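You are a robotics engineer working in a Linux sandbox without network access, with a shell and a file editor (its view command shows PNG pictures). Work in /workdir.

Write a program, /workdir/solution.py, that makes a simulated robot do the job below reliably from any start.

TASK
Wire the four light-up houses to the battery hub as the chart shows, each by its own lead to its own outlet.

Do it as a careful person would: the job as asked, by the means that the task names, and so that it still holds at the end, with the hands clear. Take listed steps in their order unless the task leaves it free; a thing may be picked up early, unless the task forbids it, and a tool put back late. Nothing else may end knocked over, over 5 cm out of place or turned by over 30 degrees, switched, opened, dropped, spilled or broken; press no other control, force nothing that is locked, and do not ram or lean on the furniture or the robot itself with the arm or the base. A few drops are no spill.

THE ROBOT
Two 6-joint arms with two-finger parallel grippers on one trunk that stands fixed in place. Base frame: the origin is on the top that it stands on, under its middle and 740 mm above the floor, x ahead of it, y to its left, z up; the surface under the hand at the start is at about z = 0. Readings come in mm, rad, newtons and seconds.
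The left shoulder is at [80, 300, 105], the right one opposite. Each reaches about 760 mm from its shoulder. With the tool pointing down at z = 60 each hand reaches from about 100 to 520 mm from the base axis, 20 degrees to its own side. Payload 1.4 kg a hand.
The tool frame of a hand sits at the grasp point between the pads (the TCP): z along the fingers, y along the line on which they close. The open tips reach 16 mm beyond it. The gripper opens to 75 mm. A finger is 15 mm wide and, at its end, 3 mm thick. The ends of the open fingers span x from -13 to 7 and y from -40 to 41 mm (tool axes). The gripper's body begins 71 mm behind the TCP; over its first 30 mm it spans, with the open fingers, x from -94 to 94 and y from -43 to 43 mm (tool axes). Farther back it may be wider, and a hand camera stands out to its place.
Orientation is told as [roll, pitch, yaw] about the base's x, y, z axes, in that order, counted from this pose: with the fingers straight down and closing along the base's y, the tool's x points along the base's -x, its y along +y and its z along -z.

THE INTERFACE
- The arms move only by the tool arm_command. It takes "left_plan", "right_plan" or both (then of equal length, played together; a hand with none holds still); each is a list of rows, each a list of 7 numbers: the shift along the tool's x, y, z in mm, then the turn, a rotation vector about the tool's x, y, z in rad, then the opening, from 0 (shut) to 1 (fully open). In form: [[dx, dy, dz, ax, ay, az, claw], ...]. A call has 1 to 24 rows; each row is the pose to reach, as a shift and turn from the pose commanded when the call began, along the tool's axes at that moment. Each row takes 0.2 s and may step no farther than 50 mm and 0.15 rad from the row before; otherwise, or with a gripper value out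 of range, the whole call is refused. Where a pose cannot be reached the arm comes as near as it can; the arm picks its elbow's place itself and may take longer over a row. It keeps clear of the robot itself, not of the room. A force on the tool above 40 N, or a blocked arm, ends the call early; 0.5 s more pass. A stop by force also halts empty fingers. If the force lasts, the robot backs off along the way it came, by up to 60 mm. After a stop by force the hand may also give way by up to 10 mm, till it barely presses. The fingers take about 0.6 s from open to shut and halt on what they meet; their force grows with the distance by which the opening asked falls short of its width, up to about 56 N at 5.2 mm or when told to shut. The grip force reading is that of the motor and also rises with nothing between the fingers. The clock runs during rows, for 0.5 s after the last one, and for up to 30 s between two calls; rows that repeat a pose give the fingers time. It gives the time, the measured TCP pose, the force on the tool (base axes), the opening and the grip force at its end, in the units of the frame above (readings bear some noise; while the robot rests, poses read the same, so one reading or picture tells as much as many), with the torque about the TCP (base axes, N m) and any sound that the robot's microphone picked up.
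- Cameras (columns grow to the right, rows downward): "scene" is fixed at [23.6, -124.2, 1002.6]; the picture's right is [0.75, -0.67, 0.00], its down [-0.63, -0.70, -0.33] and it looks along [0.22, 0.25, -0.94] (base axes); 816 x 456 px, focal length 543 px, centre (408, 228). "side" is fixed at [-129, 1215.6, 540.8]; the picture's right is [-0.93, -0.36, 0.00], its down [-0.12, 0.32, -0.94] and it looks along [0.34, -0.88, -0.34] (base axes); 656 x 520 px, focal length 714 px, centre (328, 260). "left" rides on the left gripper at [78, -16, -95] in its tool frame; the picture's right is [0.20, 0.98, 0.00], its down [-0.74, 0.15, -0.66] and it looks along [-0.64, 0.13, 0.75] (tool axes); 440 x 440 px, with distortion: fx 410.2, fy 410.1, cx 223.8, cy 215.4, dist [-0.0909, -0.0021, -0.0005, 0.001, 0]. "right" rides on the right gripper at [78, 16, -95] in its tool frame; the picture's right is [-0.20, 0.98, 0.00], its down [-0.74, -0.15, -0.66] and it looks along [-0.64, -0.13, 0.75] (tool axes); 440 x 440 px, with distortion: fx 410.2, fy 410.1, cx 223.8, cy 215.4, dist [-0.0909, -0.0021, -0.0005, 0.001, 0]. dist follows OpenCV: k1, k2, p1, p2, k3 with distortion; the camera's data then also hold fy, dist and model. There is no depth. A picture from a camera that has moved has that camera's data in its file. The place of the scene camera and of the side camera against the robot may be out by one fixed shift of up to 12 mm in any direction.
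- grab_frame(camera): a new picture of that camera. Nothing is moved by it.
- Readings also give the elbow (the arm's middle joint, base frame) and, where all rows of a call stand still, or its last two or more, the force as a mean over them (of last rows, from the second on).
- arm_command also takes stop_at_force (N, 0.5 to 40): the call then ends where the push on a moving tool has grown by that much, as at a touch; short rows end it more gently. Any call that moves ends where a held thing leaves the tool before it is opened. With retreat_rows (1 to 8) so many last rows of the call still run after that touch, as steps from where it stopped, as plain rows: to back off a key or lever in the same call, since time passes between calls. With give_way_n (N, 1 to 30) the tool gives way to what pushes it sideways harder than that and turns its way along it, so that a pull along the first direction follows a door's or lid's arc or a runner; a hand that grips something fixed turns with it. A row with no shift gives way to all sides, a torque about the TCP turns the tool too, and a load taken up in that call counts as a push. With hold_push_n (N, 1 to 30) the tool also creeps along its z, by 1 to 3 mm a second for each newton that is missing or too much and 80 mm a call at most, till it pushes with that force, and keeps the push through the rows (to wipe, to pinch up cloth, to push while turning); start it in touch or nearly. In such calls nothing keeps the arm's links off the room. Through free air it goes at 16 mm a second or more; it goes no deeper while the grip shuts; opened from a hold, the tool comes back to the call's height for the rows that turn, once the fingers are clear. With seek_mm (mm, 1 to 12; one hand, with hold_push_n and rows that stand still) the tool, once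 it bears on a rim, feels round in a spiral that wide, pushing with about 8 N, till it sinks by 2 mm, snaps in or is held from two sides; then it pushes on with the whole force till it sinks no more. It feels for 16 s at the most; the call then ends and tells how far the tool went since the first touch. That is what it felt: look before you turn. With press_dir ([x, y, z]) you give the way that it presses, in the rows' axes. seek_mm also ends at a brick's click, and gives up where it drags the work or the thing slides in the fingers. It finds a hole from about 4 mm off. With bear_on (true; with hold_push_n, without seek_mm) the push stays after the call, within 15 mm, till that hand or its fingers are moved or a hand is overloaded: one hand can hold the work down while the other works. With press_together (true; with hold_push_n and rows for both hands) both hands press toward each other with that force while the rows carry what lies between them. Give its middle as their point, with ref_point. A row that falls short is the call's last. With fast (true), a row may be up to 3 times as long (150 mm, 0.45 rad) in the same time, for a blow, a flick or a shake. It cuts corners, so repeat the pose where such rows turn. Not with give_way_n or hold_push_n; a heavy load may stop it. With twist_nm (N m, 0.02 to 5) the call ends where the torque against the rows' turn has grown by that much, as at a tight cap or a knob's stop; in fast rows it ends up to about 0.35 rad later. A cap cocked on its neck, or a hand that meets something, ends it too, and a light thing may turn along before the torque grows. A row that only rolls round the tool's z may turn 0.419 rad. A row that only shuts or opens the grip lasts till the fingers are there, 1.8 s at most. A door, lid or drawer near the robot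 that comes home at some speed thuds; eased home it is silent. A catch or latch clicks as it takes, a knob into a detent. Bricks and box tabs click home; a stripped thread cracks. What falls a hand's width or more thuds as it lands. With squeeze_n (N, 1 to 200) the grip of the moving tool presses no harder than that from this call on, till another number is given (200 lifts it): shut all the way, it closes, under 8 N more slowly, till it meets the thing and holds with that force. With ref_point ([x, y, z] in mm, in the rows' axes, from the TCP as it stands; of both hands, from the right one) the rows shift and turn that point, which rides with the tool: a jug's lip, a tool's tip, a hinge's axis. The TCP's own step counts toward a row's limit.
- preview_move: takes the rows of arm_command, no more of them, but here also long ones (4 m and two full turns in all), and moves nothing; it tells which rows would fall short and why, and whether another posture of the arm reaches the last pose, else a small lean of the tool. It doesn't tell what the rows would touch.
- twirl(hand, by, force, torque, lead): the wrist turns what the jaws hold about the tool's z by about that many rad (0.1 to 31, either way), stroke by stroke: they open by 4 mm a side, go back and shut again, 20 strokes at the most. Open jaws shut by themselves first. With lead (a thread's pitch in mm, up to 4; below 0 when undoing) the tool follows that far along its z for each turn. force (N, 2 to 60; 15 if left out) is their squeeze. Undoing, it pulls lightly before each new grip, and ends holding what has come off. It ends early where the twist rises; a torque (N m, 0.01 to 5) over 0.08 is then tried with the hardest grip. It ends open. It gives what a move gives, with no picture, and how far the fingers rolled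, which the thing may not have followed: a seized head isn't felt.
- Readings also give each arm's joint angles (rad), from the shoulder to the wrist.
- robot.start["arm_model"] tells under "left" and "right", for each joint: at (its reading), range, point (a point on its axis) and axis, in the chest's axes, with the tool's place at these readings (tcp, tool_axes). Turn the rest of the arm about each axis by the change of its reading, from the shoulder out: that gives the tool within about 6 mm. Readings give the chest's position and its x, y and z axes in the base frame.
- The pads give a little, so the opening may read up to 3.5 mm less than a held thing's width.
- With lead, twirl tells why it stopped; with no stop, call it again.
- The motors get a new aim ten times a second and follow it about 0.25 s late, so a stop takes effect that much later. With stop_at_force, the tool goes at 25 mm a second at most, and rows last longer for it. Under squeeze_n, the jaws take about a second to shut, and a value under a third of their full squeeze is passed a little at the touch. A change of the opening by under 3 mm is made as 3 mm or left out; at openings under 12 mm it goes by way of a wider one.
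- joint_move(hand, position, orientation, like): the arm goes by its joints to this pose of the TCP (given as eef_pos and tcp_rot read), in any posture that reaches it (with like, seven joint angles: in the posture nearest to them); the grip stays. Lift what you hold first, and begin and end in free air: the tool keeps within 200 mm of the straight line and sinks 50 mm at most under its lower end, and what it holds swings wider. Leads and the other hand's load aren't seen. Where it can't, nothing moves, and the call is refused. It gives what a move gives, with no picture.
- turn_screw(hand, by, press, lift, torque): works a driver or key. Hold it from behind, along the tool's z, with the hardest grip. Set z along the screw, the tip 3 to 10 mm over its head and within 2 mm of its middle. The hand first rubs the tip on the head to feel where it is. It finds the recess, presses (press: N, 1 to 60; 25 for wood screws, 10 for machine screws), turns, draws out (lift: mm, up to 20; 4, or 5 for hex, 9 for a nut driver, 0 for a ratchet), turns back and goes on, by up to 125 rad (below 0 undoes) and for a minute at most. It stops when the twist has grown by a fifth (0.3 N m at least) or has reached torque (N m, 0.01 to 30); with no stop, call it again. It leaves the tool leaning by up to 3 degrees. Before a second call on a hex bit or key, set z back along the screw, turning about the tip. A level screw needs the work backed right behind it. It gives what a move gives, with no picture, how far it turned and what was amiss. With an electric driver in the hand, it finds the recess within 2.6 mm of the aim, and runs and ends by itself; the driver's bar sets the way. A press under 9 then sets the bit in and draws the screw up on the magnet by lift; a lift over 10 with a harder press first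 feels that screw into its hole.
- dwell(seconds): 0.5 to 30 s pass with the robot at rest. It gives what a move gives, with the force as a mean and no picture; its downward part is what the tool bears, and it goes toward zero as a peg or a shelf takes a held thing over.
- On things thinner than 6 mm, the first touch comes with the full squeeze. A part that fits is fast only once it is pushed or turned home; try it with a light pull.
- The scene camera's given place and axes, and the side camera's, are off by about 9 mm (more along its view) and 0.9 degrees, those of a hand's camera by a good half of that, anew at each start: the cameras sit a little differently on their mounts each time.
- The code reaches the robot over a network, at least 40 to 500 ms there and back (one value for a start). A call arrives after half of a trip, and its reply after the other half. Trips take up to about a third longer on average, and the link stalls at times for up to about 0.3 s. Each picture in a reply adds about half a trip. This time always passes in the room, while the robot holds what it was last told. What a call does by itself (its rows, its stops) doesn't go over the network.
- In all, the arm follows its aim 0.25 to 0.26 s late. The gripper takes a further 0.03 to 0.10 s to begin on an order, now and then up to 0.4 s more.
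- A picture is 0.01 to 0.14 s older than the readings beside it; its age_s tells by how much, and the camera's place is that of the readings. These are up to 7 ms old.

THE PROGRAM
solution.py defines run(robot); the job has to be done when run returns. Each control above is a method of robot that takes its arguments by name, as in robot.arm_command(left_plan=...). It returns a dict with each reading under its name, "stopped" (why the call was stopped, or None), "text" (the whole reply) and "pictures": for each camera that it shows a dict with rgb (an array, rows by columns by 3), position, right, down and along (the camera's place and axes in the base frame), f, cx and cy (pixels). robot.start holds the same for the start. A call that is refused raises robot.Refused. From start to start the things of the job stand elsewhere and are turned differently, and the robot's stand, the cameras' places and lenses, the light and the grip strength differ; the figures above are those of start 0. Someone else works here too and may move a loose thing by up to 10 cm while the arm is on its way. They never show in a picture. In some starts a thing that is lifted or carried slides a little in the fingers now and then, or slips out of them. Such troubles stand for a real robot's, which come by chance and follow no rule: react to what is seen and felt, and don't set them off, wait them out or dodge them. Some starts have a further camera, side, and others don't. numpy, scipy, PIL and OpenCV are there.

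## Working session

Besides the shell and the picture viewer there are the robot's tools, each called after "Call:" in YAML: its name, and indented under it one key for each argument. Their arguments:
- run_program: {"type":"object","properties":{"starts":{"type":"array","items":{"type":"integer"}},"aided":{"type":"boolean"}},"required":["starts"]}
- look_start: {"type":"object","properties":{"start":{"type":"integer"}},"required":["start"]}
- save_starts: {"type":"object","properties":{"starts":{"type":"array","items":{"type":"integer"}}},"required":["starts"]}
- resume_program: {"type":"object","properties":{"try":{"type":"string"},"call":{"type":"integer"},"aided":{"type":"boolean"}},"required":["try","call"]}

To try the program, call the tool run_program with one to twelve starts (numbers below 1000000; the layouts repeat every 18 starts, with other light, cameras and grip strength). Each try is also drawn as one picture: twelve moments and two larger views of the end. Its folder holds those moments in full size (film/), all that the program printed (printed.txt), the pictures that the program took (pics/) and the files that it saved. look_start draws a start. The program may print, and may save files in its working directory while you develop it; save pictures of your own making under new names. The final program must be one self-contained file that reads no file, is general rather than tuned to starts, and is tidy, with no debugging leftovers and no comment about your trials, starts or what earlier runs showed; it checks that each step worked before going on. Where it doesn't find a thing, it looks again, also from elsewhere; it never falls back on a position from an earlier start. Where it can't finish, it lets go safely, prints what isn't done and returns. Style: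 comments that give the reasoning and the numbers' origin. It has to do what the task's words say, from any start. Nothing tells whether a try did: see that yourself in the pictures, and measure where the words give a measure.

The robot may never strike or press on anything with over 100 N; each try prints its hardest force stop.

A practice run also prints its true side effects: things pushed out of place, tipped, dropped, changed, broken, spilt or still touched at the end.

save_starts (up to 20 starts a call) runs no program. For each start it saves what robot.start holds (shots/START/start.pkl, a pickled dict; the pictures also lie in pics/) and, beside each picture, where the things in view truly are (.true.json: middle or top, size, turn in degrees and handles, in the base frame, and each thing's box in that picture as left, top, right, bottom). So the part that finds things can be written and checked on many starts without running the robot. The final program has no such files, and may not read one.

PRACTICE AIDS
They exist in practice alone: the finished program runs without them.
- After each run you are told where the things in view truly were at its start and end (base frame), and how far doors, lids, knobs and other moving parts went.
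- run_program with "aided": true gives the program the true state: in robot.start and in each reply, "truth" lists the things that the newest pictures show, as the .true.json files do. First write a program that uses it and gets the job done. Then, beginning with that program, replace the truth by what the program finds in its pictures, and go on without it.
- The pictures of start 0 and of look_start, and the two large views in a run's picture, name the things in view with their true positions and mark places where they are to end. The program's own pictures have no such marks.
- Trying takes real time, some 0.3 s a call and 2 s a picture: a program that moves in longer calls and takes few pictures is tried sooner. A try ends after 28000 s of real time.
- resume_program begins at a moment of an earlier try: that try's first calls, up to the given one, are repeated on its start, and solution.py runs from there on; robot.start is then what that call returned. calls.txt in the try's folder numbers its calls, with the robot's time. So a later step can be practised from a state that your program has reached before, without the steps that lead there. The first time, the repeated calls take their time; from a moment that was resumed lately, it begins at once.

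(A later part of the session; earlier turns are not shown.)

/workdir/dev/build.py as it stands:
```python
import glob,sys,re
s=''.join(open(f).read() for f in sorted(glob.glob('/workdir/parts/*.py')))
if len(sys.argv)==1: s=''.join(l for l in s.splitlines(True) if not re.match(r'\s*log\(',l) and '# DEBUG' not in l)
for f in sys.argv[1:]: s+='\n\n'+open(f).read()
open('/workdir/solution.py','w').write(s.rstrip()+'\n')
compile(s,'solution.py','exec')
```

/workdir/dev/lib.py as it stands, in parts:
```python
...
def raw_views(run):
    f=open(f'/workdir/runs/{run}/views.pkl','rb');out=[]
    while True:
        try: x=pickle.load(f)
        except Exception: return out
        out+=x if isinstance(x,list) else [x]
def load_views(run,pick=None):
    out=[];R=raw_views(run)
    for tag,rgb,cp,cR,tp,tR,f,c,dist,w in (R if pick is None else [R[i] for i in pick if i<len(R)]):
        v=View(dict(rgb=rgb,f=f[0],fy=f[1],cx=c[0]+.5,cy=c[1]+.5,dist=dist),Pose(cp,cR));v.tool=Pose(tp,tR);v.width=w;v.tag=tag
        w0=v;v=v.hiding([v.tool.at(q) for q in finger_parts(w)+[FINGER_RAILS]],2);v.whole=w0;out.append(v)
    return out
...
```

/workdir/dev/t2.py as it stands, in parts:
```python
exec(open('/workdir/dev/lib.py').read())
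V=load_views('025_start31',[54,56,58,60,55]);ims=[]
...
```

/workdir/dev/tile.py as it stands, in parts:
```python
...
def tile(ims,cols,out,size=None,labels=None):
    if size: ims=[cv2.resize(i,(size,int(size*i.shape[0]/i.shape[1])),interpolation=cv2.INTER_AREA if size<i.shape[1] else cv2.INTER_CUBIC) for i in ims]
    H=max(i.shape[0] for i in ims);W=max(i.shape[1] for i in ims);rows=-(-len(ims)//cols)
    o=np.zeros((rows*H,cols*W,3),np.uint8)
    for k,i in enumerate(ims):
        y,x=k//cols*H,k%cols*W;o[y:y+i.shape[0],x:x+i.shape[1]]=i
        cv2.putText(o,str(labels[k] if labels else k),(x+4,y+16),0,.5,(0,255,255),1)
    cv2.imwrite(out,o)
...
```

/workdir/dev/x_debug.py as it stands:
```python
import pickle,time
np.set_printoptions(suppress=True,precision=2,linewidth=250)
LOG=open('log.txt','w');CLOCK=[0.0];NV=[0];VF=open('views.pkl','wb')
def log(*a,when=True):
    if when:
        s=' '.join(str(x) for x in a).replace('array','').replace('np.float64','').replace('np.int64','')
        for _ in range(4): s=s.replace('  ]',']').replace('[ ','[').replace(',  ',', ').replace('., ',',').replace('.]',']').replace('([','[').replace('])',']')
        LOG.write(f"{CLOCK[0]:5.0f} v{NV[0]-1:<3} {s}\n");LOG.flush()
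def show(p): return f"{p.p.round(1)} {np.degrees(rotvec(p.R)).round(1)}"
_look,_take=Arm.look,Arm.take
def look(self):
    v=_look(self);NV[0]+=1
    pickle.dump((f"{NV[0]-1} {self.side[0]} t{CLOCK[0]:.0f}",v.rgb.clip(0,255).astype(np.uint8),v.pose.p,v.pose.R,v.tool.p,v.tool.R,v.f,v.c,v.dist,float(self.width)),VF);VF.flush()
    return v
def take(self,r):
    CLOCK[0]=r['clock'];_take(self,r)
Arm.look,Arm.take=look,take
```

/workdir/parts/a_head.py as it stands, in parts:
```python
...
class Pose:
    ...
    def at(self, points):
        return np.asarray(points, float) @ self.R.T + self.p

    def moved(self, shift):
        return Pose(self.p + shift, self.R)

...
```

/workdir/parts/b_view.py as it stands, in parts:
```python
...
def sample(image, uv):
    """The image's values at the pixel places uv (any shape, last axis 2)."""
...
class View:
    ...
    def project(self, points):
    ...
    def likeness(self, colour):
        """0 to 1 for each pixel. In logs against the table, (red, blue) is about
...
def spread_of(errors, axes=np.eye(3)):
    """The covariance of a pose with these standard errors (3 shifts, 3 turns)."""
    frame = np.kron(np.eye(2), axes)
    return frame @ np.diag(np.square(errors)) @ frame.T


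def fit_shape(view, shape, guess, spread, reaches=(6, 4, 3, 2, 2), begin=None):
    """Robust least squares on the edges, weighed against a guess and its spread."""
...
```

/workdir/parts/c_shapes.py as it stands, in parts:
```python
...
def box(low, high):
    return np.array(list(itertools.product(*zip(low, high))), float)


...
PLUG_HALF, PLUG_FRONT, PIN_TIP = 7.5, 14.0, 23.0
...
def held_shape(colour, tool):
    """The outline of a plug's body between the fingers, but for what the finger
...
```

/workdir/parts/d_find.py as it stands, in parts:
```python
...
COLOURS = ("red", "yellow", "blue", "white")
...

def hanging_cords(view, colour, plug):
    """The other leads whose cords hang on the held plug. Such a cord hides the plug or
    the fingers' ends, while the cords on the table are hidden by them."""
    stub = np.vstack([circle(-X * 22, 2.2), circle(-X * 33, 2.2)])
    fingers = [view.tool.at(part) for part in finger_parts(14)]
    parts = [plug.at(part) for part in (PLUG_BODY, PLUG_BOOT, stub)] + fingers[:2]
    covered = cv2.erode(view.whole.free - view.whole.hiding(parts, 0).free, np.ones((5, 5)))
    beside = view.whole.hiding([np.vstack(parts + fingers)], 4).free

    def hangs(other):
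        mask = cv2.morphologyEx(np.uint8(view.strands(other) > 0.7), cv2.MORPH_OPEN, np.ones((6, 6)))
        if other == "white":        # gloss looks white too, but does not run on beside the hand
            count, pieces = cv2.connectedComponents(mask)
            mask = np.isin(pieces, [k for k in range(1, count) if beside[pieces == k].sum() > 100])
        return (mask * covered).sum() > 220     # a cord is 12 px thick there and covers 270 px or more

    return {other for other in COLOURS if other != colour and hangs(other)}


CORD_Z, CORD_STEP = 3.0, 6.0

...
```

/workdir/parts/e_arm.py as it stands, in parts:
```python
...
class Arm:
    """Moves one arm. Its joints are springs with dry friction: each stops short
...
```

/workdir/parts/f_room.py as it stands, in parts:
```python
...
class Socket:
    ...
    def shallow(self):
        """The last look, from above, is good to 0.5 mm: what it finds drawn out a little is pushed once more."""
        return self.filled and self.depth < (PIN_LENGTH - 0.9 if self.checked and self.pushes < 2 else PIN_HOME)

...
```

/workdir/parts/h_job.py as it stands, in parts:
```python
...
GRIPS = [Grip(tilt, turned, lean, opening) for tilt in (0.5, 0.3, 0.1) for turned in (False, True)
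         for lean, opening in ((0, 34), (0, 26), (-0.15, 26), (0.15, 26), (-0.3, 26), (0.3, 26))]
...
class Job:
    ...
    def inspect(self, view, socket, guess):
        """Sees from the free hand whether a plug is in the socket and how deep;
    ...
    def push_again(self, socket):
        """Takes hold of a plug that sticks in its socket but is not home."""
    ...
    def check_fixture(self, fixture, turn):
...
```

View /workdir/dev/t.png

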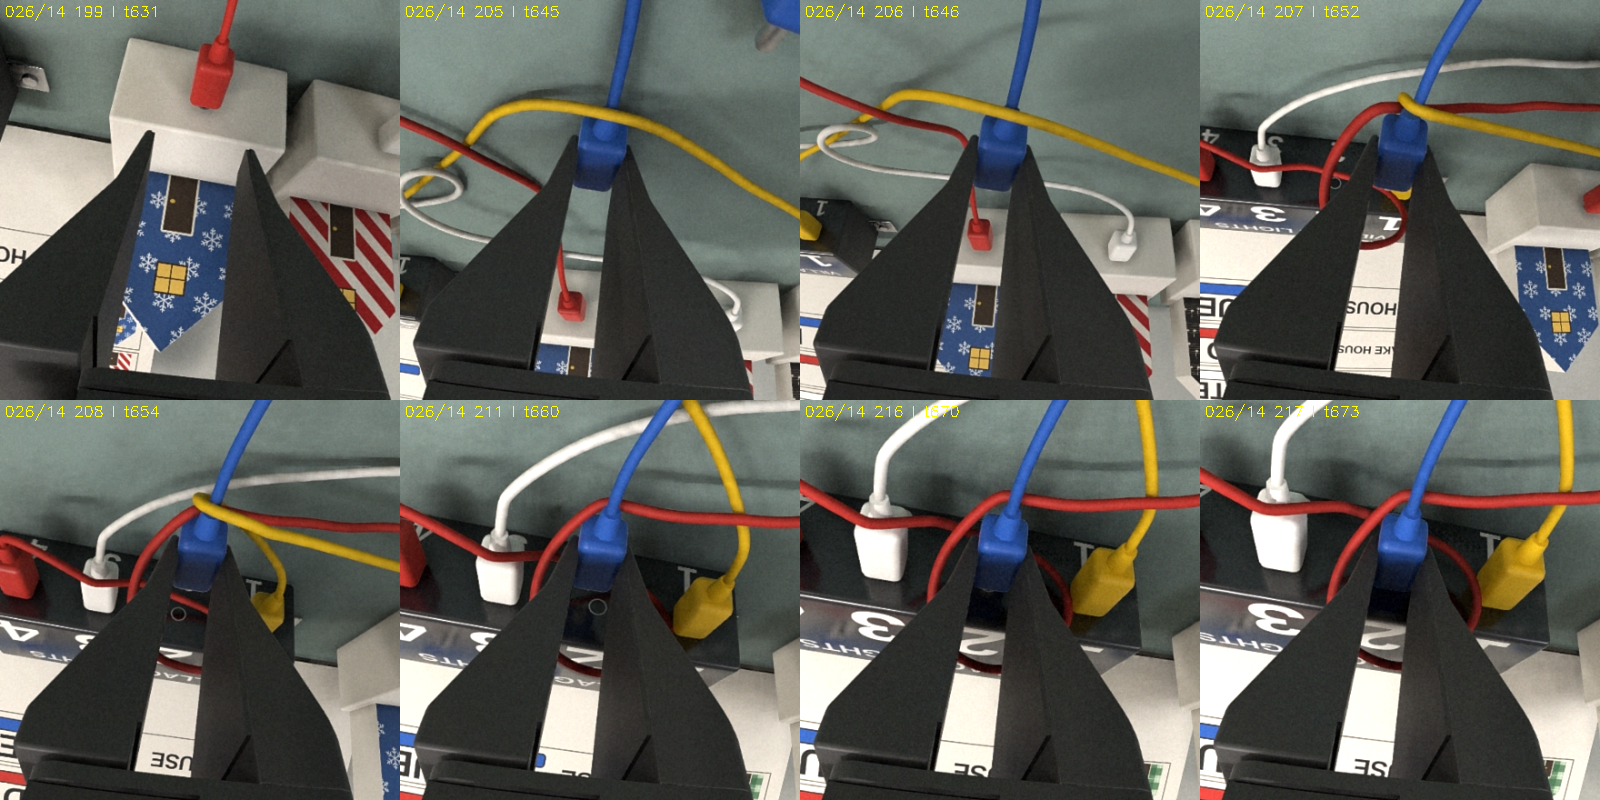

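```bash
cd /workdir && cat > dev/t_hang.py <<'E'
exec(open('/workdir/dev/lib.py').read())
import inspect as I,re
src=open('/workdir/parts/d_find.py').read();src=src[src.index('def hanging_cords'):src.index('CORD_Z, CORD_STEP')]
src=re.sub(r'return \(mask \* covered\).sum\(\) > \d+','return (mask*covered).sum()',src);src=re.sub(r'return \{other.*','return max((hangs(o),o) for o in COLOURS if o!=colour)',src);exec(src)
out=[]
for run in sorted(glob.glob('/workdir/runs/0*/views.pkl')):
    run=run.split('/')[-2]
    if run<sys.argv[1]: continue
    R=raw_views(run);pick=[i for i,r in enumerate(R) if 11.5<r[-1]<15.5 and r[4][2]>55 and r[4][0]<335 and i and R[i-1][4][2]<35]
    for v in load_views(run,pick):
        best=None
        for g in (GRIPS[0],GRIPS[6],GRIPS[12],GRIPS[18],GRIPS[24],GRIPS[30]):
            pose=v.tool@g.held
            if abs(pose.R[2,0])>.15: continue
            for c in COLOURS:
                if sample(v.likeness(c),v.project(pose.at(box((-12,-4,3),(0,4,7))))).mean()<.3: continue
                f=fit_shape(v.whole,held_shape(c,v.tool),pose,spread_of([3,.15,3,.03,.08,.015],pose.R),(6,4,3,2,2))
                if best is None or f.support>best[0].support: best=(f,c)
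        if best is None: continue
        n,o=hanging_cords(v,best[1],best[0].pose)
        out.append((float(n),f"{run[:3]}/{run[9:]} {v.tag.split()[0]} {o} {n:.0f}",v.rgb.clip(0,255).astype(np.uint8)[:330,55:385,::-1].copy()))
out.sort(key=lambda o:-o[0]);print(len(out),[round(o[0]) for o in out[:70]])
S=[o for o in out if o[0]<330][:32];tile([o[2] for o in S],8,'/workdir/dev/t.png',210,[o[1] for o in S])
E
time python3 dev/t_hang.py 015
```

```text
267 [1078, 1075, 935, 863, 806, 729, 617, 581, 537, 533, 503, 420, 362, 332, 257, 189, 167, 132, 99, 56, 38, 35, 28, 16, 14, 11, 8, 7, 5, 4, 1, 0, 0, 0, 0, 0, 0, 0, 0, 0, 0, 0, 0, 0, 0, 0, 0, 0, 0, 0, 0, 0, 0, 0, 0, 0, 0, 0, 0, 0, 0, 0, 0, 0, 0, 0, 0, 0, 0, 0]
real	0m12.133s
user	0m9.672s
sys	0m2.670s
```

View /workdir/dev/t.png

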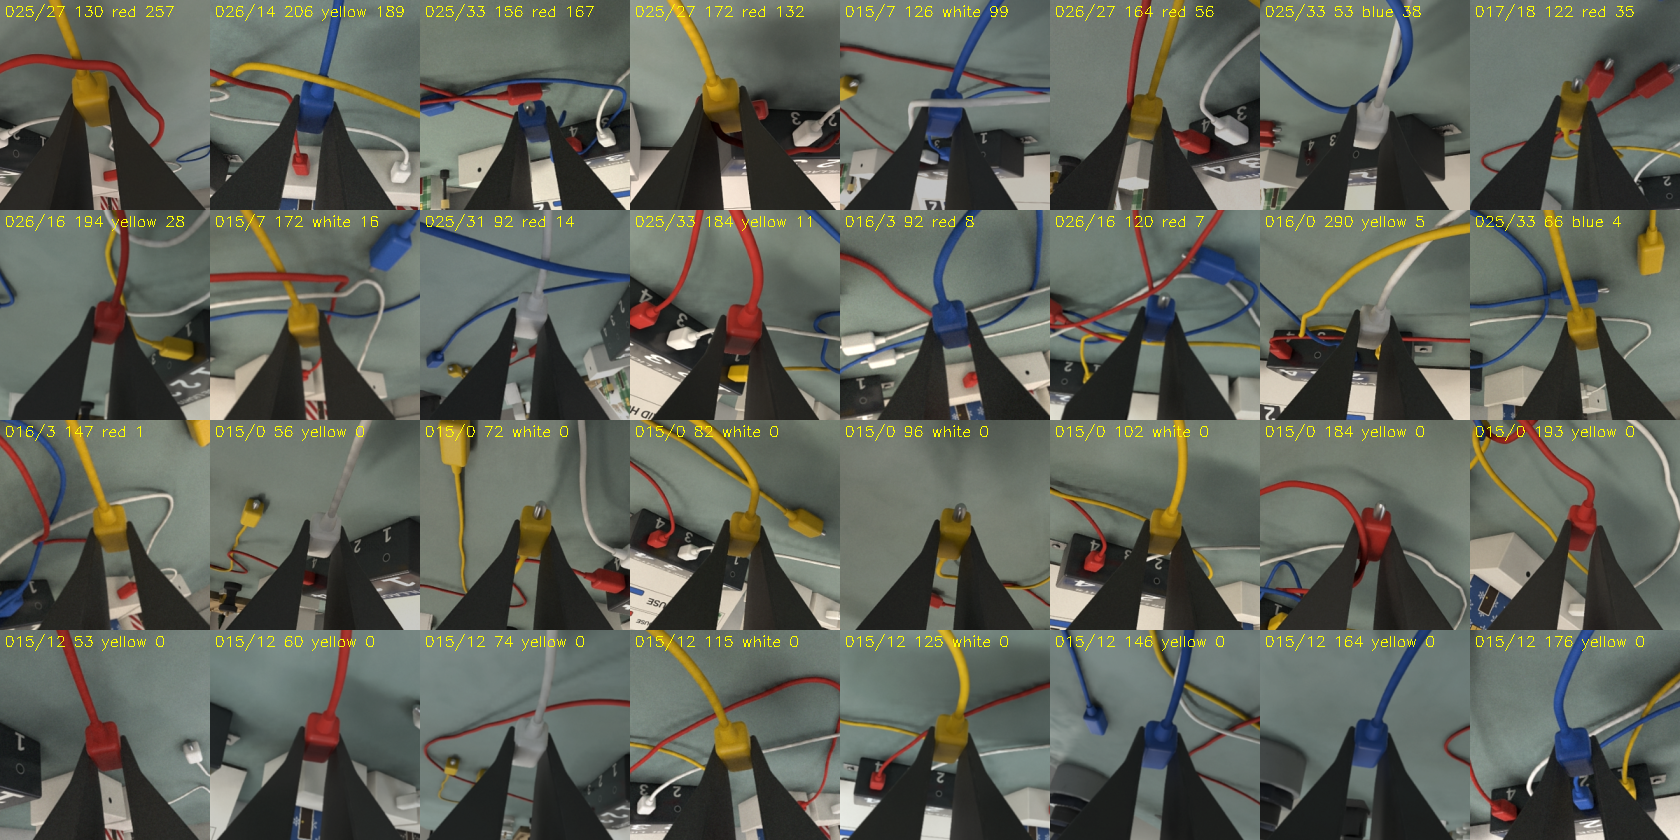

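```bash
cd /workdir && python3 - <<'E'
import sys;sys.path.insert(0,'/workdir/dev');from ed import ed
ed('d','''> 220     # a cord is 12 px thick there and covers 270 px or more''','''> 50      # a cord is 12 px thick there; less may show past the outline''')
ed('c','''CORD_LENGTH = 470.0
''','''CORD_LENGTH = 470.0
# How far the pin is in. Its detent is met at 3 mm and gives way at 5.6 at the latest.
PIN_LENGTH, PIN_ENTERED, PIN_HOME = PIN_TIP - PLUG_FRONT, 1.8, 7.3
''')
ed('e','''    HELD_BACK = 14      # mm off its goal
''','','> self.HELD_BACK:','> self.give:','''        self.opening = 75.0             # the opening last commanded
''','''        self.opening = 75.0             # the opening last commanded
        self.give = 14                  # how far a cord may hold the hand off its goal
''')
ed('h','arm.HELD_BACK','arm.give','''        socket.pushes *= socket.filled
''','','''            self.inspect(view, socket, fixture.pose)
''','''            self.inspect(view, socket, fixture.pose)
            socket.pushes *= socket.filled
''','''                if shallow and setbacks % 4 < 3:
                    self.push_again(shallow[0])
''','''                emptied = [s for s in sockets if s.pushes and not s.filled]
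                if shallow and setbacks % 4 < 3:
                    self.push_again(shallow[0])
                elif emptied:       # a plug that droops in the socket is hard to see from the side
                    self.check_fixture(emptied[0].fixture, 0.3 * np.sin(2 * setbacks))
''','''        plug, arm, grip, socket = choice
''','''        plug, arm, grip, socket = choice
        arm.give = 14 + 4 * max(0, self.tries - 1)      # a cord that winds round others may need a few newtons
''','''            onward = list(itertools.takewhile(within_reach, (low.moved(far * ahead) for far in range(30, 81, 10))))
''','''            ahead *= grip.facing.R[0, 0]
            onward = list(itertools.takewhile(within_reach, (low.moved(far * ahead) for far in range(30, 81, 10))))
''')
E
python3 dev/build.py dev/x_debug.py; cp -r parts old/parts_027
```

```text
(no output)
```

Call:
run_program:
  starts: [16,17,27,14,6,4,12,10,7,3]

```text
start 16: the program ran to its end; ended at 1197 s after 903 calls; force stops 0; side effects: none; picture: runs/027_start16/film.png
truly, at the start (base frame, mm): yellow lead middle [290.0, -161.0, 3.0]; yellow plug middle [185.0, -57.0, 8.0], turned -122.0 degrees; yellow plug middle [230.0, -43.0, 8.0], turned -122.0 degrees; white lead middle [302.0, 275.0, 2.0]; white plug middle [316.0, 126.0, 8.0], turned -54.0 degrees; white plug middle [345.0, 163.0, 8.0], turned -63.0 degrees; red lead middle [287.0, -201.0, 4.0]; red plug middle [321.0, -59.0, 8.0], turned -104.0 degrees; red plug middle [358.0, -89.0, 8.0], turned -121.0 degrees; blue lead middle [229.0, 335.0, 2.0]; blue plug middle [213.0, 189.0, 8.0], turned -91.0 degrees; blue plug middle [256.0, 206.0, 8.0], turned -94.0 degrees; tall turned pedestal middle [405.0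, -355.0, 36.0], turned 0.0 degrees; lamp post middle [490.0, -348.0, 41.0], turned 0.0 degrees; short turned pedestal middle [330.0, -365.0, 26.0], turned 0.0 degrees; gold deer middle [410.0, -442.0, 28.0], turned -95.0 degrees
truly, at the end (base frame, mm): yellow lead middle [324.0, 204.0, 15.0]; yellow plug middle [411.0, 400.0, 32.0], turned 23.0 degrees; yellow plug middle [410.0, 60.0, 32.0], turned -18.0 degrees; white lead middle [306.0, 150.0, 11.0]; white plug middle [411.0, -20.0, 32.0], turned -158.0 degrees; white plug middle [411.0, 300.0, 32.0], turned 176.0 degrees; red lead middle [355.0, 101.0, 24.0]; red plug middle [411.0, -60.0, 32.0], turned 90.0 degrees; red plug middle [411.0, 200.0, 32.0], turned -169.0 degrees; blue lead middle [294.0, 160.0, 9.0]; blue plug middle [411.0, 20.0, 32.0], turned -72.0 degrees; blue plug middle [200.0, 310.0, 9.0], turned 87.0 degrees; checked village house middle [250.0, -532.0, 53.0], turned -91.0 degrees; gingham village house middle [322.0, -532.0, 53.0], turned -94.0 degrees; snow roof middle [252.0, -395.0, 24.0], turned -87.0 degrees; short turned pedestal middle [330.0, -442.0, 26.0], turned 0.0 degrees
blue lead: outlet 2 to the house at y = -210
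red lead: outlet 4 to the house at y = 201
white lead: outlet 3 to the house at y = 301
yellow lead: outlet 1 to the house at y = 402
setback: the blue plug is no longer where it was
setback: the red plug is no longer where it was
setback: a cord holds the left hand back
setback: the red plug sits askew in the fingers
setback: the fingers do not get down by the red plug
setback: no hand can get at the red cord
setback: the red plug is not home in outlet 4
setback: the red plug needs another grip
setback: no hand can get at the blue cord
setback: no hand can get at the blue cord
setback: no hand can get at the blue cord
setback: no hand can get at the blue cord
setback: no hand can get at the blue cord
setback: no hand can get at the blue cord
setback: no hand can get at the blue cord
setback: no hand can get at the blue cord
setback: no hand can get at the blue cord
setback: the red plug is no longer where it was
setback: no hand can get at the blue cord
setback: no hand can get at the blue cord
setback: no hand can get at the blue cord
setback: no hand can get at the blue cord
setback: no hand can get at the blue cord
setback: no hand can get at the blue cord
setback: no hand can get at the blue cord
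setback: no hand can get at the blue cord
setback: no hand can get at the blue cord
setback: no hand can get at the blue cord
setback: no hand can get at the blue cord
setback: no hand can get at the blue cord
setback: no hand can get at the blue cord
setback: no hand can get at the blue cord
setback: no hand can get at the blue cord
setback: no hand can get at the blue cord
setback: no hand can get at the blue cord
not done: blue lead to its house

start 17: the program ran to its end; ended at 878 s after 530 calls; force stops 0; side effects: none; picture: runs/027_start17/film.png
truly, at the start (base frame, mm): yellow lead middle [274.0, -184.0, 2.0]; yellow plug middle [203.0, -54.0, 8.0], turned 37.0 degrees; yellow plug middle [250.0, -54.0, 8.0], turned 52.0 degrees; white lead middle [340.0, 306.0, 2.0]; white plug middle [314.0, 161.0, 8.0], turned -106.0 degrees; white plug middle [358.0, 175.0, 8.0], turned -89.0 degrees; red lead middle [248.0, -226.0, 4.0]; red plug middle [308.0, -94.0, 8.0], turned -126.0 degrees; red plug middle [342.0, -129.0, 8.0], turned -139.0 degrees; blue lead middle [266.0, 190.0, 2.0]; blue plug middle [241.0, 49.0, 8.0], turned -110.0 degrees; blue plug middle [287.0, 56.0, 8.0], turned -114.0 degrees; tall turned pedestal middle [405.0, -355.0, 36.0], turned 0.0 degrees; lamp post middle [490.0, -348.0, 41.0], turned 0.0 degrees; short turned pedestal middle [330.0, -365.0, 26.0], turned 0.0 degrees; gold deer middle [410.0, -442.0, 28.0], turned -95.0 degrees
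truly, at the end (base frame, mm): yellow lead middle [309.0, 225.0, 9.0]; yellow plug middle [411.0, 400.0, 32.0], turned 41.0 degrees; yellow plug middle [411.0, 60.0, 32.0], turned -42.0 degrees; white lead middle [319.0, 143.0, 14.0]; white plug middle [411.0, -20.0, 32.0], turned -134.0 degrees; white plug middle [411.0, 300.0, 32.0], turned -166.0 degrees; red lead middle [351.0, 86.0, 21.0]; red plug middle [411.0, 200.0, 32.0], turned 53.0 degrees; red plug middle [410.0, -59.0, 32.0], turned -73.0 degrees; blue lead middle [323.0, -78.0, 11.0]; blue plug middle [411.0, 20.0, 32.0], turned -115.0 degrees; blue plug middle [411.0, -210.0, 32.0], turned 127.0 degrees; checked village house middle [250.0, -532.0, 53.0], turned -91.0 degrees; gingham village house middle [322.0, -532.0, 53.0], turned -94.0 degrees; snow roof middle [252.0, -395.0, 24.0], turned -87.0 degrees; short turned pedestal middle [330.0, -442.0, 26.0], turned 0.0 degrees
blue lead: outlet 2 to the house at y = -209
red lead: outlet 4 to the house at y = 201
white lead: outlet 3 to the house at y = 302
yellow lead: outlet 1 to the house at y = 403
setback: the red plug is no longer where it was
setback: a cord holds the left hand back
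setback: the blue plug is no longer where it was
all eight plugs are home

start 27: the program ran to its end; ended at 850 s after 542 calls; force stops 0; side effects: none; picture: runs/027_start27/film.png
truly, at the start (base frame, mm): yellow lead middle [255.0, -240.0, 2.0]; yellow plug middle [245.0, -93.0, 8.0], turned -98.0 degrees; yellow plug middle [288.0, -112.0, 8.0], turned -76.0 degrees; white lead middle [367.0, 199.0, 2.0]; white plug middle [349.0, 53.0, 8.0], turned -102.0 degrees; white plug middle [392.0, 70.0, 8.0], turned -86.0 degrees; red lead middle [332.0, -154.0, 2.0]; red plug middle [260.0, -28.0, 8.0], turned -74.0 degrees; red plug middle [306.0, -24.0, 8.0], turned -73.0 degrees; blue lead middle [262.0, 245.0, 2.0]; blue plug middle [174.0, 127.0, 8.0], turned -121.0 degrees; blue plug middle [220.0, 120.0, 8.0], turned -124.0 degrees; tall turned pedestal middle [405.0, -355.0, 36.0], turned 0.0 degrees; lamp post middle [490.0, -348.0, 41.0], turned 0.0 degrees; short turned pedestal middle [330.0, -365.0, 26.0], turned 0.0 degrees; gold deer middle [410.0, -442.0, 28.0], turned -95.0 degrees
truly, at the end (base frame, mm): yellow lead middle [340.0, 219.0, 17.0]; yellow plug middle [411.0, 400.0, 32.0], turned -24.0 degrees; yellow plug middle [411.0, 60.0, 32.0], turned -27.0 degrees; white lead middle [370.0, 175.0, 9.0]; white plug middle [411.0, 300.0, 32.0], turned -159.0 degrees; white plug middle [411.0, -20.0, 32.0], turned -114.0 degrees; red lead middle [331.0, 110.0, 14.0]; red plug middle [411.0, -60.0, 32.0], turned -90.0 degrees; red plug middle [411.0, 200.0, 32.0], turned 69.0 degrees; blue lead middle [334.0, -109.0, 10.0]; blue plug middle [411.0, 20.0, 32.0], turned -78.0 degrees; blue plug middle [411.0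, -210.0, 32.0], turned 122.0 degrees; checked village house middle [250.0, -532.0, 53.0], turned -91.0 degrees; gingham village house middle [322.0, -532.0, 53.0], turned -94.0 degrees; snow roof middle [252.0, -395.0, 24.0], turned -87.0 degrees; short turned pedestal middle [330.0, -442.0, 26.0], turned 0.0 degrees
blue lead: outlet 2 to the house at y = -214
red lead: outlet 4 to the house at y = 195
white lead: outlet 3 to the house at y = 296
yellow lead: outlet 1 to the house at y = 396
setback: the yellow plug is no longer where it was
setback: the yellow plug is no longer where it was
setback: the blue plug is no longer where it was
setback: the blue plug is not held well: the fingers are 19.6 mm apart
all eight plugs are home

start 14: the program ran to its end; ended at 1363 s after 984 calls; force stops 0; side effects: none; picture: runs/027_start14/film.png
truly, at the start (base frame, mm): yellow lead middle [181.0, 209.0, 2.0]; yellow plug middle [234.0, 347.0, 8.0], turned -123.0 degrees; yellow plug middle [265.0, 311.0, 8.0], turned -101.0 degrees; white lead middle [374.0, 521.0, 2.0]; white plug middle [317.0, 394.0, 8.0], turned -120.0 degrees; white plug middle [363.0, 386.0, 8.0], turned -126.0 degrees; red lead middle [285.0, 66.0, 2.0]; red plug middle [313.0, 211.0, 8.0], turned -104.0 degrees; red plug middle [349.0, 182.0, 8.0], turned -120.0 degrees; blue lead middle [150.0, 563.0, 2.0]; blue plug middle [190.0, 421.0, 8.0], turned -69.0 degrees; blue plug middle [224.0, 454.0, 8.0], turned -72.0 degrees; gingham village house middle [322.0, -232.0, 53.0], turned -94.0 degrees; street board middle [463.0, -400.0, 16.0], turned -90.0 degrees; checked village house middle [250.0, -232.0, 53.0], turned -91.0 degrees; gold deer middle [410.0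, -142.0, 28.0], turned -95.0 degrees
truly, at the end (base frame, mm): yellow lead middle [317.0, 516.0, 21.0]; yellow plug middle [411.0, 361.0, 32.0], turned -33.0 degrees; yellow plug middle [410.0, 699.0, 32.0], turned -81.0 degrees; white lead middle [310.0, 444.0, 20.0]; white plug middle [411.0, 600.0, 32.0], turned -106.0 degrees; white plug middle [411.0, 280.0, 32.0], turned 91.0 degrees; red lead middle [326.0, 391.0, 11.0]; red plug middle [410.0, 500.0, 32.0], turned 85.0 degrees; red plug middle [410.0, 240.0, 32.0], turned -36.0 degrees; blue lead middle [284.0, 392.0, 15.0]; blue plug middle [411.0, 320.0, 32.0], turned -104.0 degrees; blue plug middle [188.0, 315.0, 16.0], turned -89.0 degrees; green brush tree middle [250.0, -450.0, 43.0], turned -90.0 degrees; picket fence middle [255.0, -523.0, 19.0], turned -86.0 degrees; green brush tree middle [325.0, -448.0, 43.0], turned -90.0 degrees; picket fence middle [325.0, -518.0, 19.0], turned -93.0 degrees
blue lead: outlet 2 to the house at y = 78
red lead: outlet 4 to the house at y = 491
white lead: outlet 3 to the house at y = 591
yellow lead: outlet 1 to the house at y = 691
setback: the white plug needs another grip
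setback: the yellow plug is no longer where it was
setback: the blue plug is no longer where it was
setback: the red plug is no longer where it was
setback: a cord holds the left hand back
setback: the blue plug is no longer where it was
setback: the fingers do not get down by the blue plug
setback: the fingers do not get down by the blue plug
setback: no clear way for the left hand
setback: no hand can get at the blue cord
setback: no hand can get at the blue cord
setback: no hand can get at the blue cord
setback: the fingers do not get down by the white plug
setback: the white plug is no longer where it was
setback: a cord holds the left hand back
setback: no hand can get at the blue cord
setback: no hand can get at the blue cord
setback: no hand can get at the blue cord
setback: no hand can get at the blue cord
setback: no hand can get at the blue cord
setback: no hand can get at the blue cord
setback: no hand can get at the blue cord
setback: no hand can get at the blue cord
setback: no hand can get at the blue cord
setback: no hand can get at the blue cord
setback: no hand can get at the blue cord
setback: no hand can get at the blue cord
setback: no hand can get at the blue cord
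setback: no hand can get at the blue cord
setback: no hand can get at the blue cord
setback: no hand can get at the blue cord
setback: no hand can get at the blue cord
not done: blue lead to its house

start 6: the program ran to its end; ended at 1255 s after 766 calls; force stops 0; side effects: none; picture: runs/027_start6/film.png
truly, at the start (base frame, mm): yellow lead middle [313.0, -120.0, 3.0]; yellow plug middle [333.0, 23.0, 8.0], turned -68.0 degrees; yellow plug middle [374.0, 0.0, 8.0], turned 24.0 degrees; white lead middle [388.0, 266.0, 2.0]; white plug middle [338.0, 137.0, 8.0], turned -118.0 degrees; white plug middle [384.0, 131.0, 8.0], turned -125.0 degrees; red lead middle [366.0, -199.0, 2.0]; red plug middle [322.0, -58.0, 8.0], turned 89.0 degrees; red plug middle [368.0, -67.0, 8.0], turned -89.0 degrees; blue lead middle [217.0, 313.0, 2.0]; blue plug middle [250.0, 169.0, 8.0], turned -72.0 degrees; blue plug middle [286.0, 200.0, 8.0], turned -74.0 degrees; tall turned pedestal middle [405.0, -355.0, 36.0], turned 0.0 degrees; lamp post middle [490.0, -348.0, 41.0], turned 0.0 degrees; short turned pedestal middle [330.0, -365.0, 26.0], turned 0.0 degrees; gold deer middle [410.0, -442.0, 28.0], turned -95.0 degrees
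truly, at the end (base frame, mm): yellow lead middle [355.0, 234.0, 17.0]; yellow plug middle [411.0, 400.0, 32.0], turned 3.0 degrees; yellow plug middle [411.0, 60.0, 32.0], turned -64.0 degrees; white lead middle [352.0, 121.0, 17.0]; white plug middle [411.0, 300.0, 32.0], turned 149.0 degrees; white plug middle [411.0, -20.0, 32.0], turned 128.0 degrees; red lead middle [290.0, 67.0, 10.0]; red plug middle [411.0, 200.0, 32.0], turned 35.0 degrees; red plug middle [411.0, -60.0, 32.0], turned -85.0 degrees; blue lead middle [309.0, -105.0, 15.0]; blue plug middle [411.0, 21.0, 32.0], turned -108.0 degrees; blue plug middle [411.0, -210.0, 32.0], turned 110.0 degrees; checked village house middle [250.0, -532.0, 53.0], turned -91.0 degrees; gingham village house middle [322.0, -532.0, 53.0], turned -94.0 degrees; snow roof middle [252.0, -395.0, 24.0], turned -87.0 degrees; short turned pedestal middle [330.0, -442.0, 26.0], turned 0.0 degrees
blue lead: outlet 2 to the house at y = -211
red lead: outlet 4 to the house at y = 198
white lead: outlet 3 to the house at y = 299
yellow lead: outlet 1 to the house at y = 399
setback: the yellow plug is no longer where it was
setback: no hand can get at the yellow cord
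setback: the red plug is no longer where it was
setback: the blue plug is not home in outlet 2
setback: a socket could not be made out
setback: a socket could not be made out
setback: the blue plug is no longer where it was
setback: a socket could not be made out
setback: a socket could not be made out
setback: a socket could not be made out
all eight plugs are home

start 4: the program ran to its end; ended at 918 s after 540 calls; force stops 0; side effects: none; picture: runs/027_start4/film.png
truly, at the start (base frame, mm): yellow lead middle [315.0, -165.0, 3.0]; yellow plug middle [220.0, -53.0, 8.0], turned -49.0 degrees; yellow plug middle [265.0, -43.0, 8.0], turned -62.0 degrees; white lead middle [287.0, 194.0, 2.0]; white plug middle [233.0, 57.0, 8.0], turned -117.0 degrees; white plug middle [279.0, 63.0, 8.0], turned -100.0 degrees; red lead middle [358.0, -71.0, 2.0]; red plug middle [348.0, 76.0, 8.0], turned -109.0 degrees; red plug middle [390.0, 57.0, 8.0], turned -75.0 degrees; blue lead middle [257.0, 361.0, 2.0]; blue plug middle [209.0, 222.0, 8.0], turned -104.0 degrees; blue plug middle [255.0, 229.0, 8.0], turned -107.0 degrees; tall turned pedestal middle [405.0, -355.0, 36.0], turned 0.0 degrees; lamp post middle [490.0, -348.0, 41.0], turned 0.0 degrees; short turned pedestal middle [330.0, -365.0, 26.0], turned 0.0 degrees; gold deer middle [410.0, -442.0, 28.0], turned -95.0 degrees
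truly, at the end (base frame, mm): yellow lead middle [310.0, 223.0, 9.0]; yellow plug middle [411.0, 400.0, 32.0], turned 52.0 degrees; yellow plug middle [411.0, 60.0, 32.0], turned -73.0 degrees; white lead middle [351.0, 162.0, 15.0]; white plug middle [411.0, -20.0, 32.0], turned 157.0 degrees; white plug middle [411.0, 300.0, 32.0], turned -112.0 degrees; red lead middle [321.0, 70.0, 11.0]; red plug middle [411.0, -60.0, 32.0], turned -59.0 degrees; red plug middle [411.0, 200.0, 32.0], turned 87.0 degrees; blue lead middle [393.0, -147.0, 34.0]; blue plug middle [411.0, 19.0, 32.0], turned -90.0 degrees; blue plug middle [409.0, -210.0, 32.0], turned 89.0 degrees; checked village house middle [250.0, -532.0, 53.0], turned -91.0 degrees; gingham village house middle [322.0, -532.0, 53.0], turned -94.0 degrees; snow roof middle [252.0, -395.0, 24.0], turned -87.0 degrees; short turned pedestal middle [330.0, -442.0, 26.0], turned 0.0 degrees
blue lead: outlet 2 to the house at y = -209
red lead: outlet 4 to the house at y = 201
white lead: outlet 3 to the house at y = 301
yellow lead: outlet 1 to the house at y = 402
setback: the red plug is no longer where it was
setback: the red plug is no longer where it was
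setback: the blue plug is no longer where it was
all eight plugs are home

start 12: the program ran to its end; ended at 959 s after 636 calls; force stops 0; side effects: none; picture: runs/027_start12/film.png
truly, at the start (base frame, mm): yellow lead middle [228.0, -152.0, 2.0]; yellow plug middle [243.0, -5.0, 8.0], turned -108.0 degrees; yellow plug middle [282.0, -32.0, 8.0], turned -86.0 degrees; white lead middle [356.0, 332.0, 2.0]; white plug middle [320.0, 189.0, 8.0], turned -109.0 degrees; white plug middle [366.0, 200.0, 8.0], turned -93.0 degrees; red lead middle [322.0, -105.0, 2.0]; red plug middle [340.0, 41.0, 8.0], turned -100.0 degrees; red plug middle [378.0, 14.0, 8.0], turned -116.0 degrees; blue lead middle [235.0, 281.0, 2.0]; blue plug middle [155.0, 158.0, 8.0], turned -118.0 degrees; blue plug middle [201.0, 154.0, 8.0], turned -121.0 degrees; tall turned pedestal middle [405.0, -355.0, 36.0], turned 0.0 degrees; lamp post middle [490.0, -348.0, 41.0], turned 0.0 degrees; short turned pedestal middle [330.0, -365.0, 26.0], turned 0.0 degrees; gold deer middle [410.0, -442.0, 28.0], turned -95.0 degrees
truly, at the end (base frame, mm): yellow lead middle [324.0, 199.0, 19.0]; yellow plug middle [411.0, 399.0, 32.0], turned 60.0 degrees; yellow plug middle [411.0, 60.0, 32.0], turned -67.0 degrees; white lead middle [302.0, 146.0, 10.0]; white plug middle [411.0, -20.0, 32.0], turned -116.0 degrees; white plug middle [411.0, 300.0, 32.0], turned -153.0 degrees; red lead middle [299.0, 37.0, 13.0]; red plug middle [411.0, 199.0, 32.0], turned 66.0 degrees; red plug middle [411.0, -60.0, 32.0], turned -76.0 degrees; blue lead middle [320.0, -36.0, 17.0]; blue plug middle [411.0, -210.0, 32.0], turned 135.0 degrees; blue plug middle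 [411.0, 20.0, 32.0], turned -103.0 degrees; checked village house middle [250.0, -532.0, 53.0], turned -91.0 degrees; gingham village house middle [322.0, -532.0, 53.0], turned -94.0 degrees; snow roof middle [252.0, -395.0, 24.0], turned -87.0 degrees; short turned pedestal middle [330.0, -442.0, 26.0], turned 0.0 degrees
blue lead: outlet 2 to the house at y = -212
red lead: outlet 4 to the house at y = 198
white lead: outlet 3 to the house at y = 298
yellow lead: outlet 1 to the house at y = 400
setback: the red plug is no longer where it was
setback: another cord hangs on the blue plug
setback: the blue plug is no longer where it was
setback: another cord hangs on the blue plug
setback: the blue plug needs another grip
all eight plugs are home

start 10: the program ran to its end; ended at 1156 s after 809 calls; force stops 0; side effects: none; picture: runs/027_start10/film.png
truly, at the start (base frame, mm): yellow lead middle [261.0, -269.0, 6.0]; yellow plug middle [245.0, -133.0, 8.0], turned -55.0 degrees; yellow plug middle [291.0, -137.0, 8.0], turned -85.0 degrees; white lead middle [238.0, 194.0, 4.0]; white plug middle [243.0, 49.0, 8.0], turned -80.0 degrees; white plug middle [283.0, 73.0, 8.0], turned -80.0 degrees; red lead middle [375.0, -136.0, 2.0]; red plug middle [339.0, -1.0, 8.0], turned -70.0 degrees; red plug middle [386.0, 0.0, 8.0], turned -66.0 degrees; blue lead middle [285.0, 323.0, 2.0]; blue plug middle [217.0, 192.0, 8.0], turned -111.0 degrees; blue plug middle [264.0, 193.0, 8.0], turned 73.0 degrees; tall turned pedestal middle [405.0, -355.0, 36.0], turned 0.0 degrees; lamp post middle [490.0, -348.0, 41.0], turned 0.0 degrees; short turned pedestal middle [330.0, -365.0, 26.0], turned 0.0 degrees; gold deer middle [410.0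, -442.0, 28.0], turned -95.0 degrees
truly, at the end (base frame, mm): yellow lead middle [319.0, 210.0, 9.0]; yellow plug middle [411.0, 400.0, 32.0], turned 37.0 degrees; yellow plug middle [411.0, 60.0, 32.0], turned -74.0 degrees; white lead middle [365.0, 115.0, 37.0]; white plug middle [410.0, 300.0, 32.0], turned -113.0 degrees; white plug middle [411.0, -20.0, 32.0], turned -91.0 degrees; red lead middle [322.0, 72.0, 11.0]; red plug middle [411.0, -60.0, 32.0], turned -72.0 degrees; red plug middle [411.0, 200.0, 32.0], turned 36.0 degrees; blue lead middle [293.0, -79.0, 9.0]; blue plug middle [411.0, -210.0, 32.0], turned 119.0 degrees; blue plug middle [410.0, 20.0, 32.0], turned 95.0 degrees; checked village house middle [250.0, -532.0, 53.0], turned -91.0 degrees; gingham village house middle [322.0, -532.0, 53.0], turned -94.0 degrees; short turned pedestal middle [330.0, -442.0, 26.0], turned 0.0 degrees; snow roof middle [252.0, -395.0, 24.0], turned -87.0 degrees
blue lead: outlet 2 to the house at y = -215
red lead: outlet 4 to the house at y = 199
white lead: outlet 3 to the house at y = 298
yellow lead: outlet 1 to the house at y = 403
setback: the red plug needs another grip
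setback: the white plug is no longer where it was
setback: the white plug is no longer where it was
setback: the white plug is no longer where it was
setback: the white plug is no longer where it was
setback: no hand can get at the white cord
setback: no hand can get at the white cord
setback: no hand can get at the white cord
setback: no hand can get at the white cord
setback: a cord holds the left hand back
setback: the red plug is no longer where it was
setback: the white plug is no longer where it was
setback: the white plug needs another grip
setback: the fingers do not get down by the white plug
setback: no hand can get at the white cord
setback: the yellow plug is no longer where it was
setback: the blue plug is not home in outlet 2
setback: the blue plug needs another grip
all eight plugs are home

start 7: the program ran to its end; ended at 1100 s after 759 calls; force stops 0; side effects: none; picture: runs/027_start7/film.png
truly, at the start (base frame, mm): yellow lead middle [233.0, -113.0, 2.0]; yellow plug middle [209.0, 33.0, 8.0], turned -93.0 degrees; yellow plug middle [253.0, 17.0, 8.0], turned -71.0 degrees; white lead middle [353.0, 255.0, 2.0]; white plug middle [353.0, 108.0, 8.0], turned -95.0 degrees; white plug middle [394.0, 130.0, 8.0], turned -79.0 degrees; red lead middle [371.0, -164.0, 2.0]; red plug middle [351.0, -18.0, 8.0], turned -85.0 degrees; red plug middle [395.0, -34.0, 8.0], turned -101.0 degrees; blue lead middle [262.0, 298.0, 2.0]; blue plug middle [247.0, 151.0, 8.0], turned -91.0 degrees; blue plug middle [290.0, 169.0, 8.0], turned -94.0 degrees; tall turned pedestal middle [405.0, -355.0, 36.0], turned 0.0 degrees; lamp post middle [490.0, -348.0, 41.0], turned 0.0 degrees; short turned pedestal middle [330.0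, -365.0, 26.0], turned 0.0 degrees; gold deer middle [410.0, -442.0, 28.0], turned -95.0 degrees
truly, at the end (base frame, mm): yellow lead middle [310.0, 227.0, 10.0]; yellow plug middle [411.0, 400.0, 32.0], turned 56.0 degrees; yellow plug middle [411.0, 60.0, 32.0], turned -76.0 degrees; white lead middle [336.0, 138.0, 12.0]; white plug middle [411.0, 300.0, 32.0], turned -151.0 degrees; white plug middle [411.0, -20.0, 32.0], turned -149.0 degrees; red lead middle [338.0, 40.0, 16.0]; red plug middle [411.0, 199.0, 32.0], turned 53.0 degrees; red plug middle [411.0, -60.0, 32.0], turned -69.0 degrees; blue lead middle [319.0, -95.0, 21.0]; blue plug middle [411.0, -210.0, 32.0], turned 135.0 degrees; blue plug middle [411.0, 20.0, 32.0], turned -80.0 degrees; checked village house middle [250.0, -532.0, 53.0], turned -91.0 degrees; gingham village house middle [322.0, -532.0, 53.0], turned -94.0 degrees; snow roof middle [252.0, -395.0, 24.0], turned -87.0 degrees; short turned pedestal middle [330.0, -442.0, 26.0], turned 0.0 degrees
blue lead: outlet 2 to the house at y = -206
red lead: outlet 4 to the house at y = 204
white lead: outlet 3 to the house at y = 305
yellow lead: outlet 1 to the house at y = 405
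setback: the red plug needs another grip
setback: the red plug is no longer where it was
setback: the red plug is no longer where it was
setback: the blue plug is no longer where it was
setback: another cord hangs on the blue plug
setback: another cord hangs on the blue plug
setback: the blue plug needs another grip
setback: the blue plug is no longer where it was
all eight plugs are home

start 3: the program ran to its end; ended at 1210 s after 762 calls; force stops 0; side effects: none; picture: runs/027_start3/film.png
truly, at the start (base frame, mm): yellow lead middle [180.0, -104.0, 2.0]; yellow plug middle [237.0, 32.0, 8.0], turned -125.0 degrees; yellow plug middle [267.0, -5.0, 8.0], turned -103.0 degrees; white lead middle [312.0, 206.0, 3.0]; white plug middle [315.0, 62.0, 8.0], turned -82.0 degrees; white plug middle [356.0, 84.0, 8.0], turned -73.0 degrees; red lead middle [361.0, -146.0, 2.0]; red plug middle [322.0, -3.0, 8.0], turned -77.0 degrees; red plug middle [367.0, -14.0, 8.0], turned -93.0 degrees; blue lead middle [283.0, 344.0, 2.0]; blue plug middle [244.0, 201.0, 8.0], turned -100.0 degrees; blue plug middle [290.0, 212.0, 8.0], turned -116.0 degrees; tall turned pedestal middle [405.0, -355.0, 36.0], turned 0.0 degrees; lamp post middle [490.0, -348.0, 41.0], turned 0.0 degrees; short turned pedestal middle [330.0, -365.0, 26.0], turned 0.0 degrees; gold deer middle [410.0, -442.0, 28.0], turned -95.0 degrees
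truly, at the end (base frame, mm): yellow lead middle [352.0, 199.0, 23.0]; yellow plug middle [411.0, 60.0, 32.0], turned -91.0 degrees; yellow plug middle [411.0, 400.0, 32.0], turned 33.0 degrees; white lead middle [317.0, 155.0, 11.0]; white plug middle [411.0, -20.0, 32.0], turned -136.0 degrees; white plug middle [411.0, 300.0, 32.0], turned -103.0 degrees; red lead middle [319.0, 100.0, 15.0]; red plug middle [411.0, 200.0, 32.0], turned 67.0 degrees; red plug middle [411.0, -60.0, 32.0], turned 76.0 degrees; blue lead middle [329.0, -37.0, 13.0]; blue plug middle [411.0, -210.0, 32.0], turned 154.0 degrees; blue plug middle [411.0, 20.0, 32.0], turned -108.0 degrees; checked village house middle [250.0, -532.0, 53.0], turned -91.0 degrees; gingham village house middle [322.0, -532.0, 53.0], turned -94.0 degrees; snow roof middle [252.0, -395.0, 24.0], turned -87.0 degrees; short turned pedestal middle [330.0, -442.0, 26.0], turned 0.0 degrees
blue lead: outlet 2 to the house at y = -206
red lead: outlet 4 to the house at y = 203
white lead: outlet 3 to the house at y = 305
yellow lead: outlet 1 to the house at y = 404
setback: the blue plug is no longer where it was
setback: the blue plug is no longer where it was
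setback: the yellow plug is no longer where it was
setback: the red plug is no longer where it was
setback: the fingers do not get down by the red plug
setback: the red plug is no longer where it was
setback: the yellow plug is no longer where it was
all eight plugs are home
```

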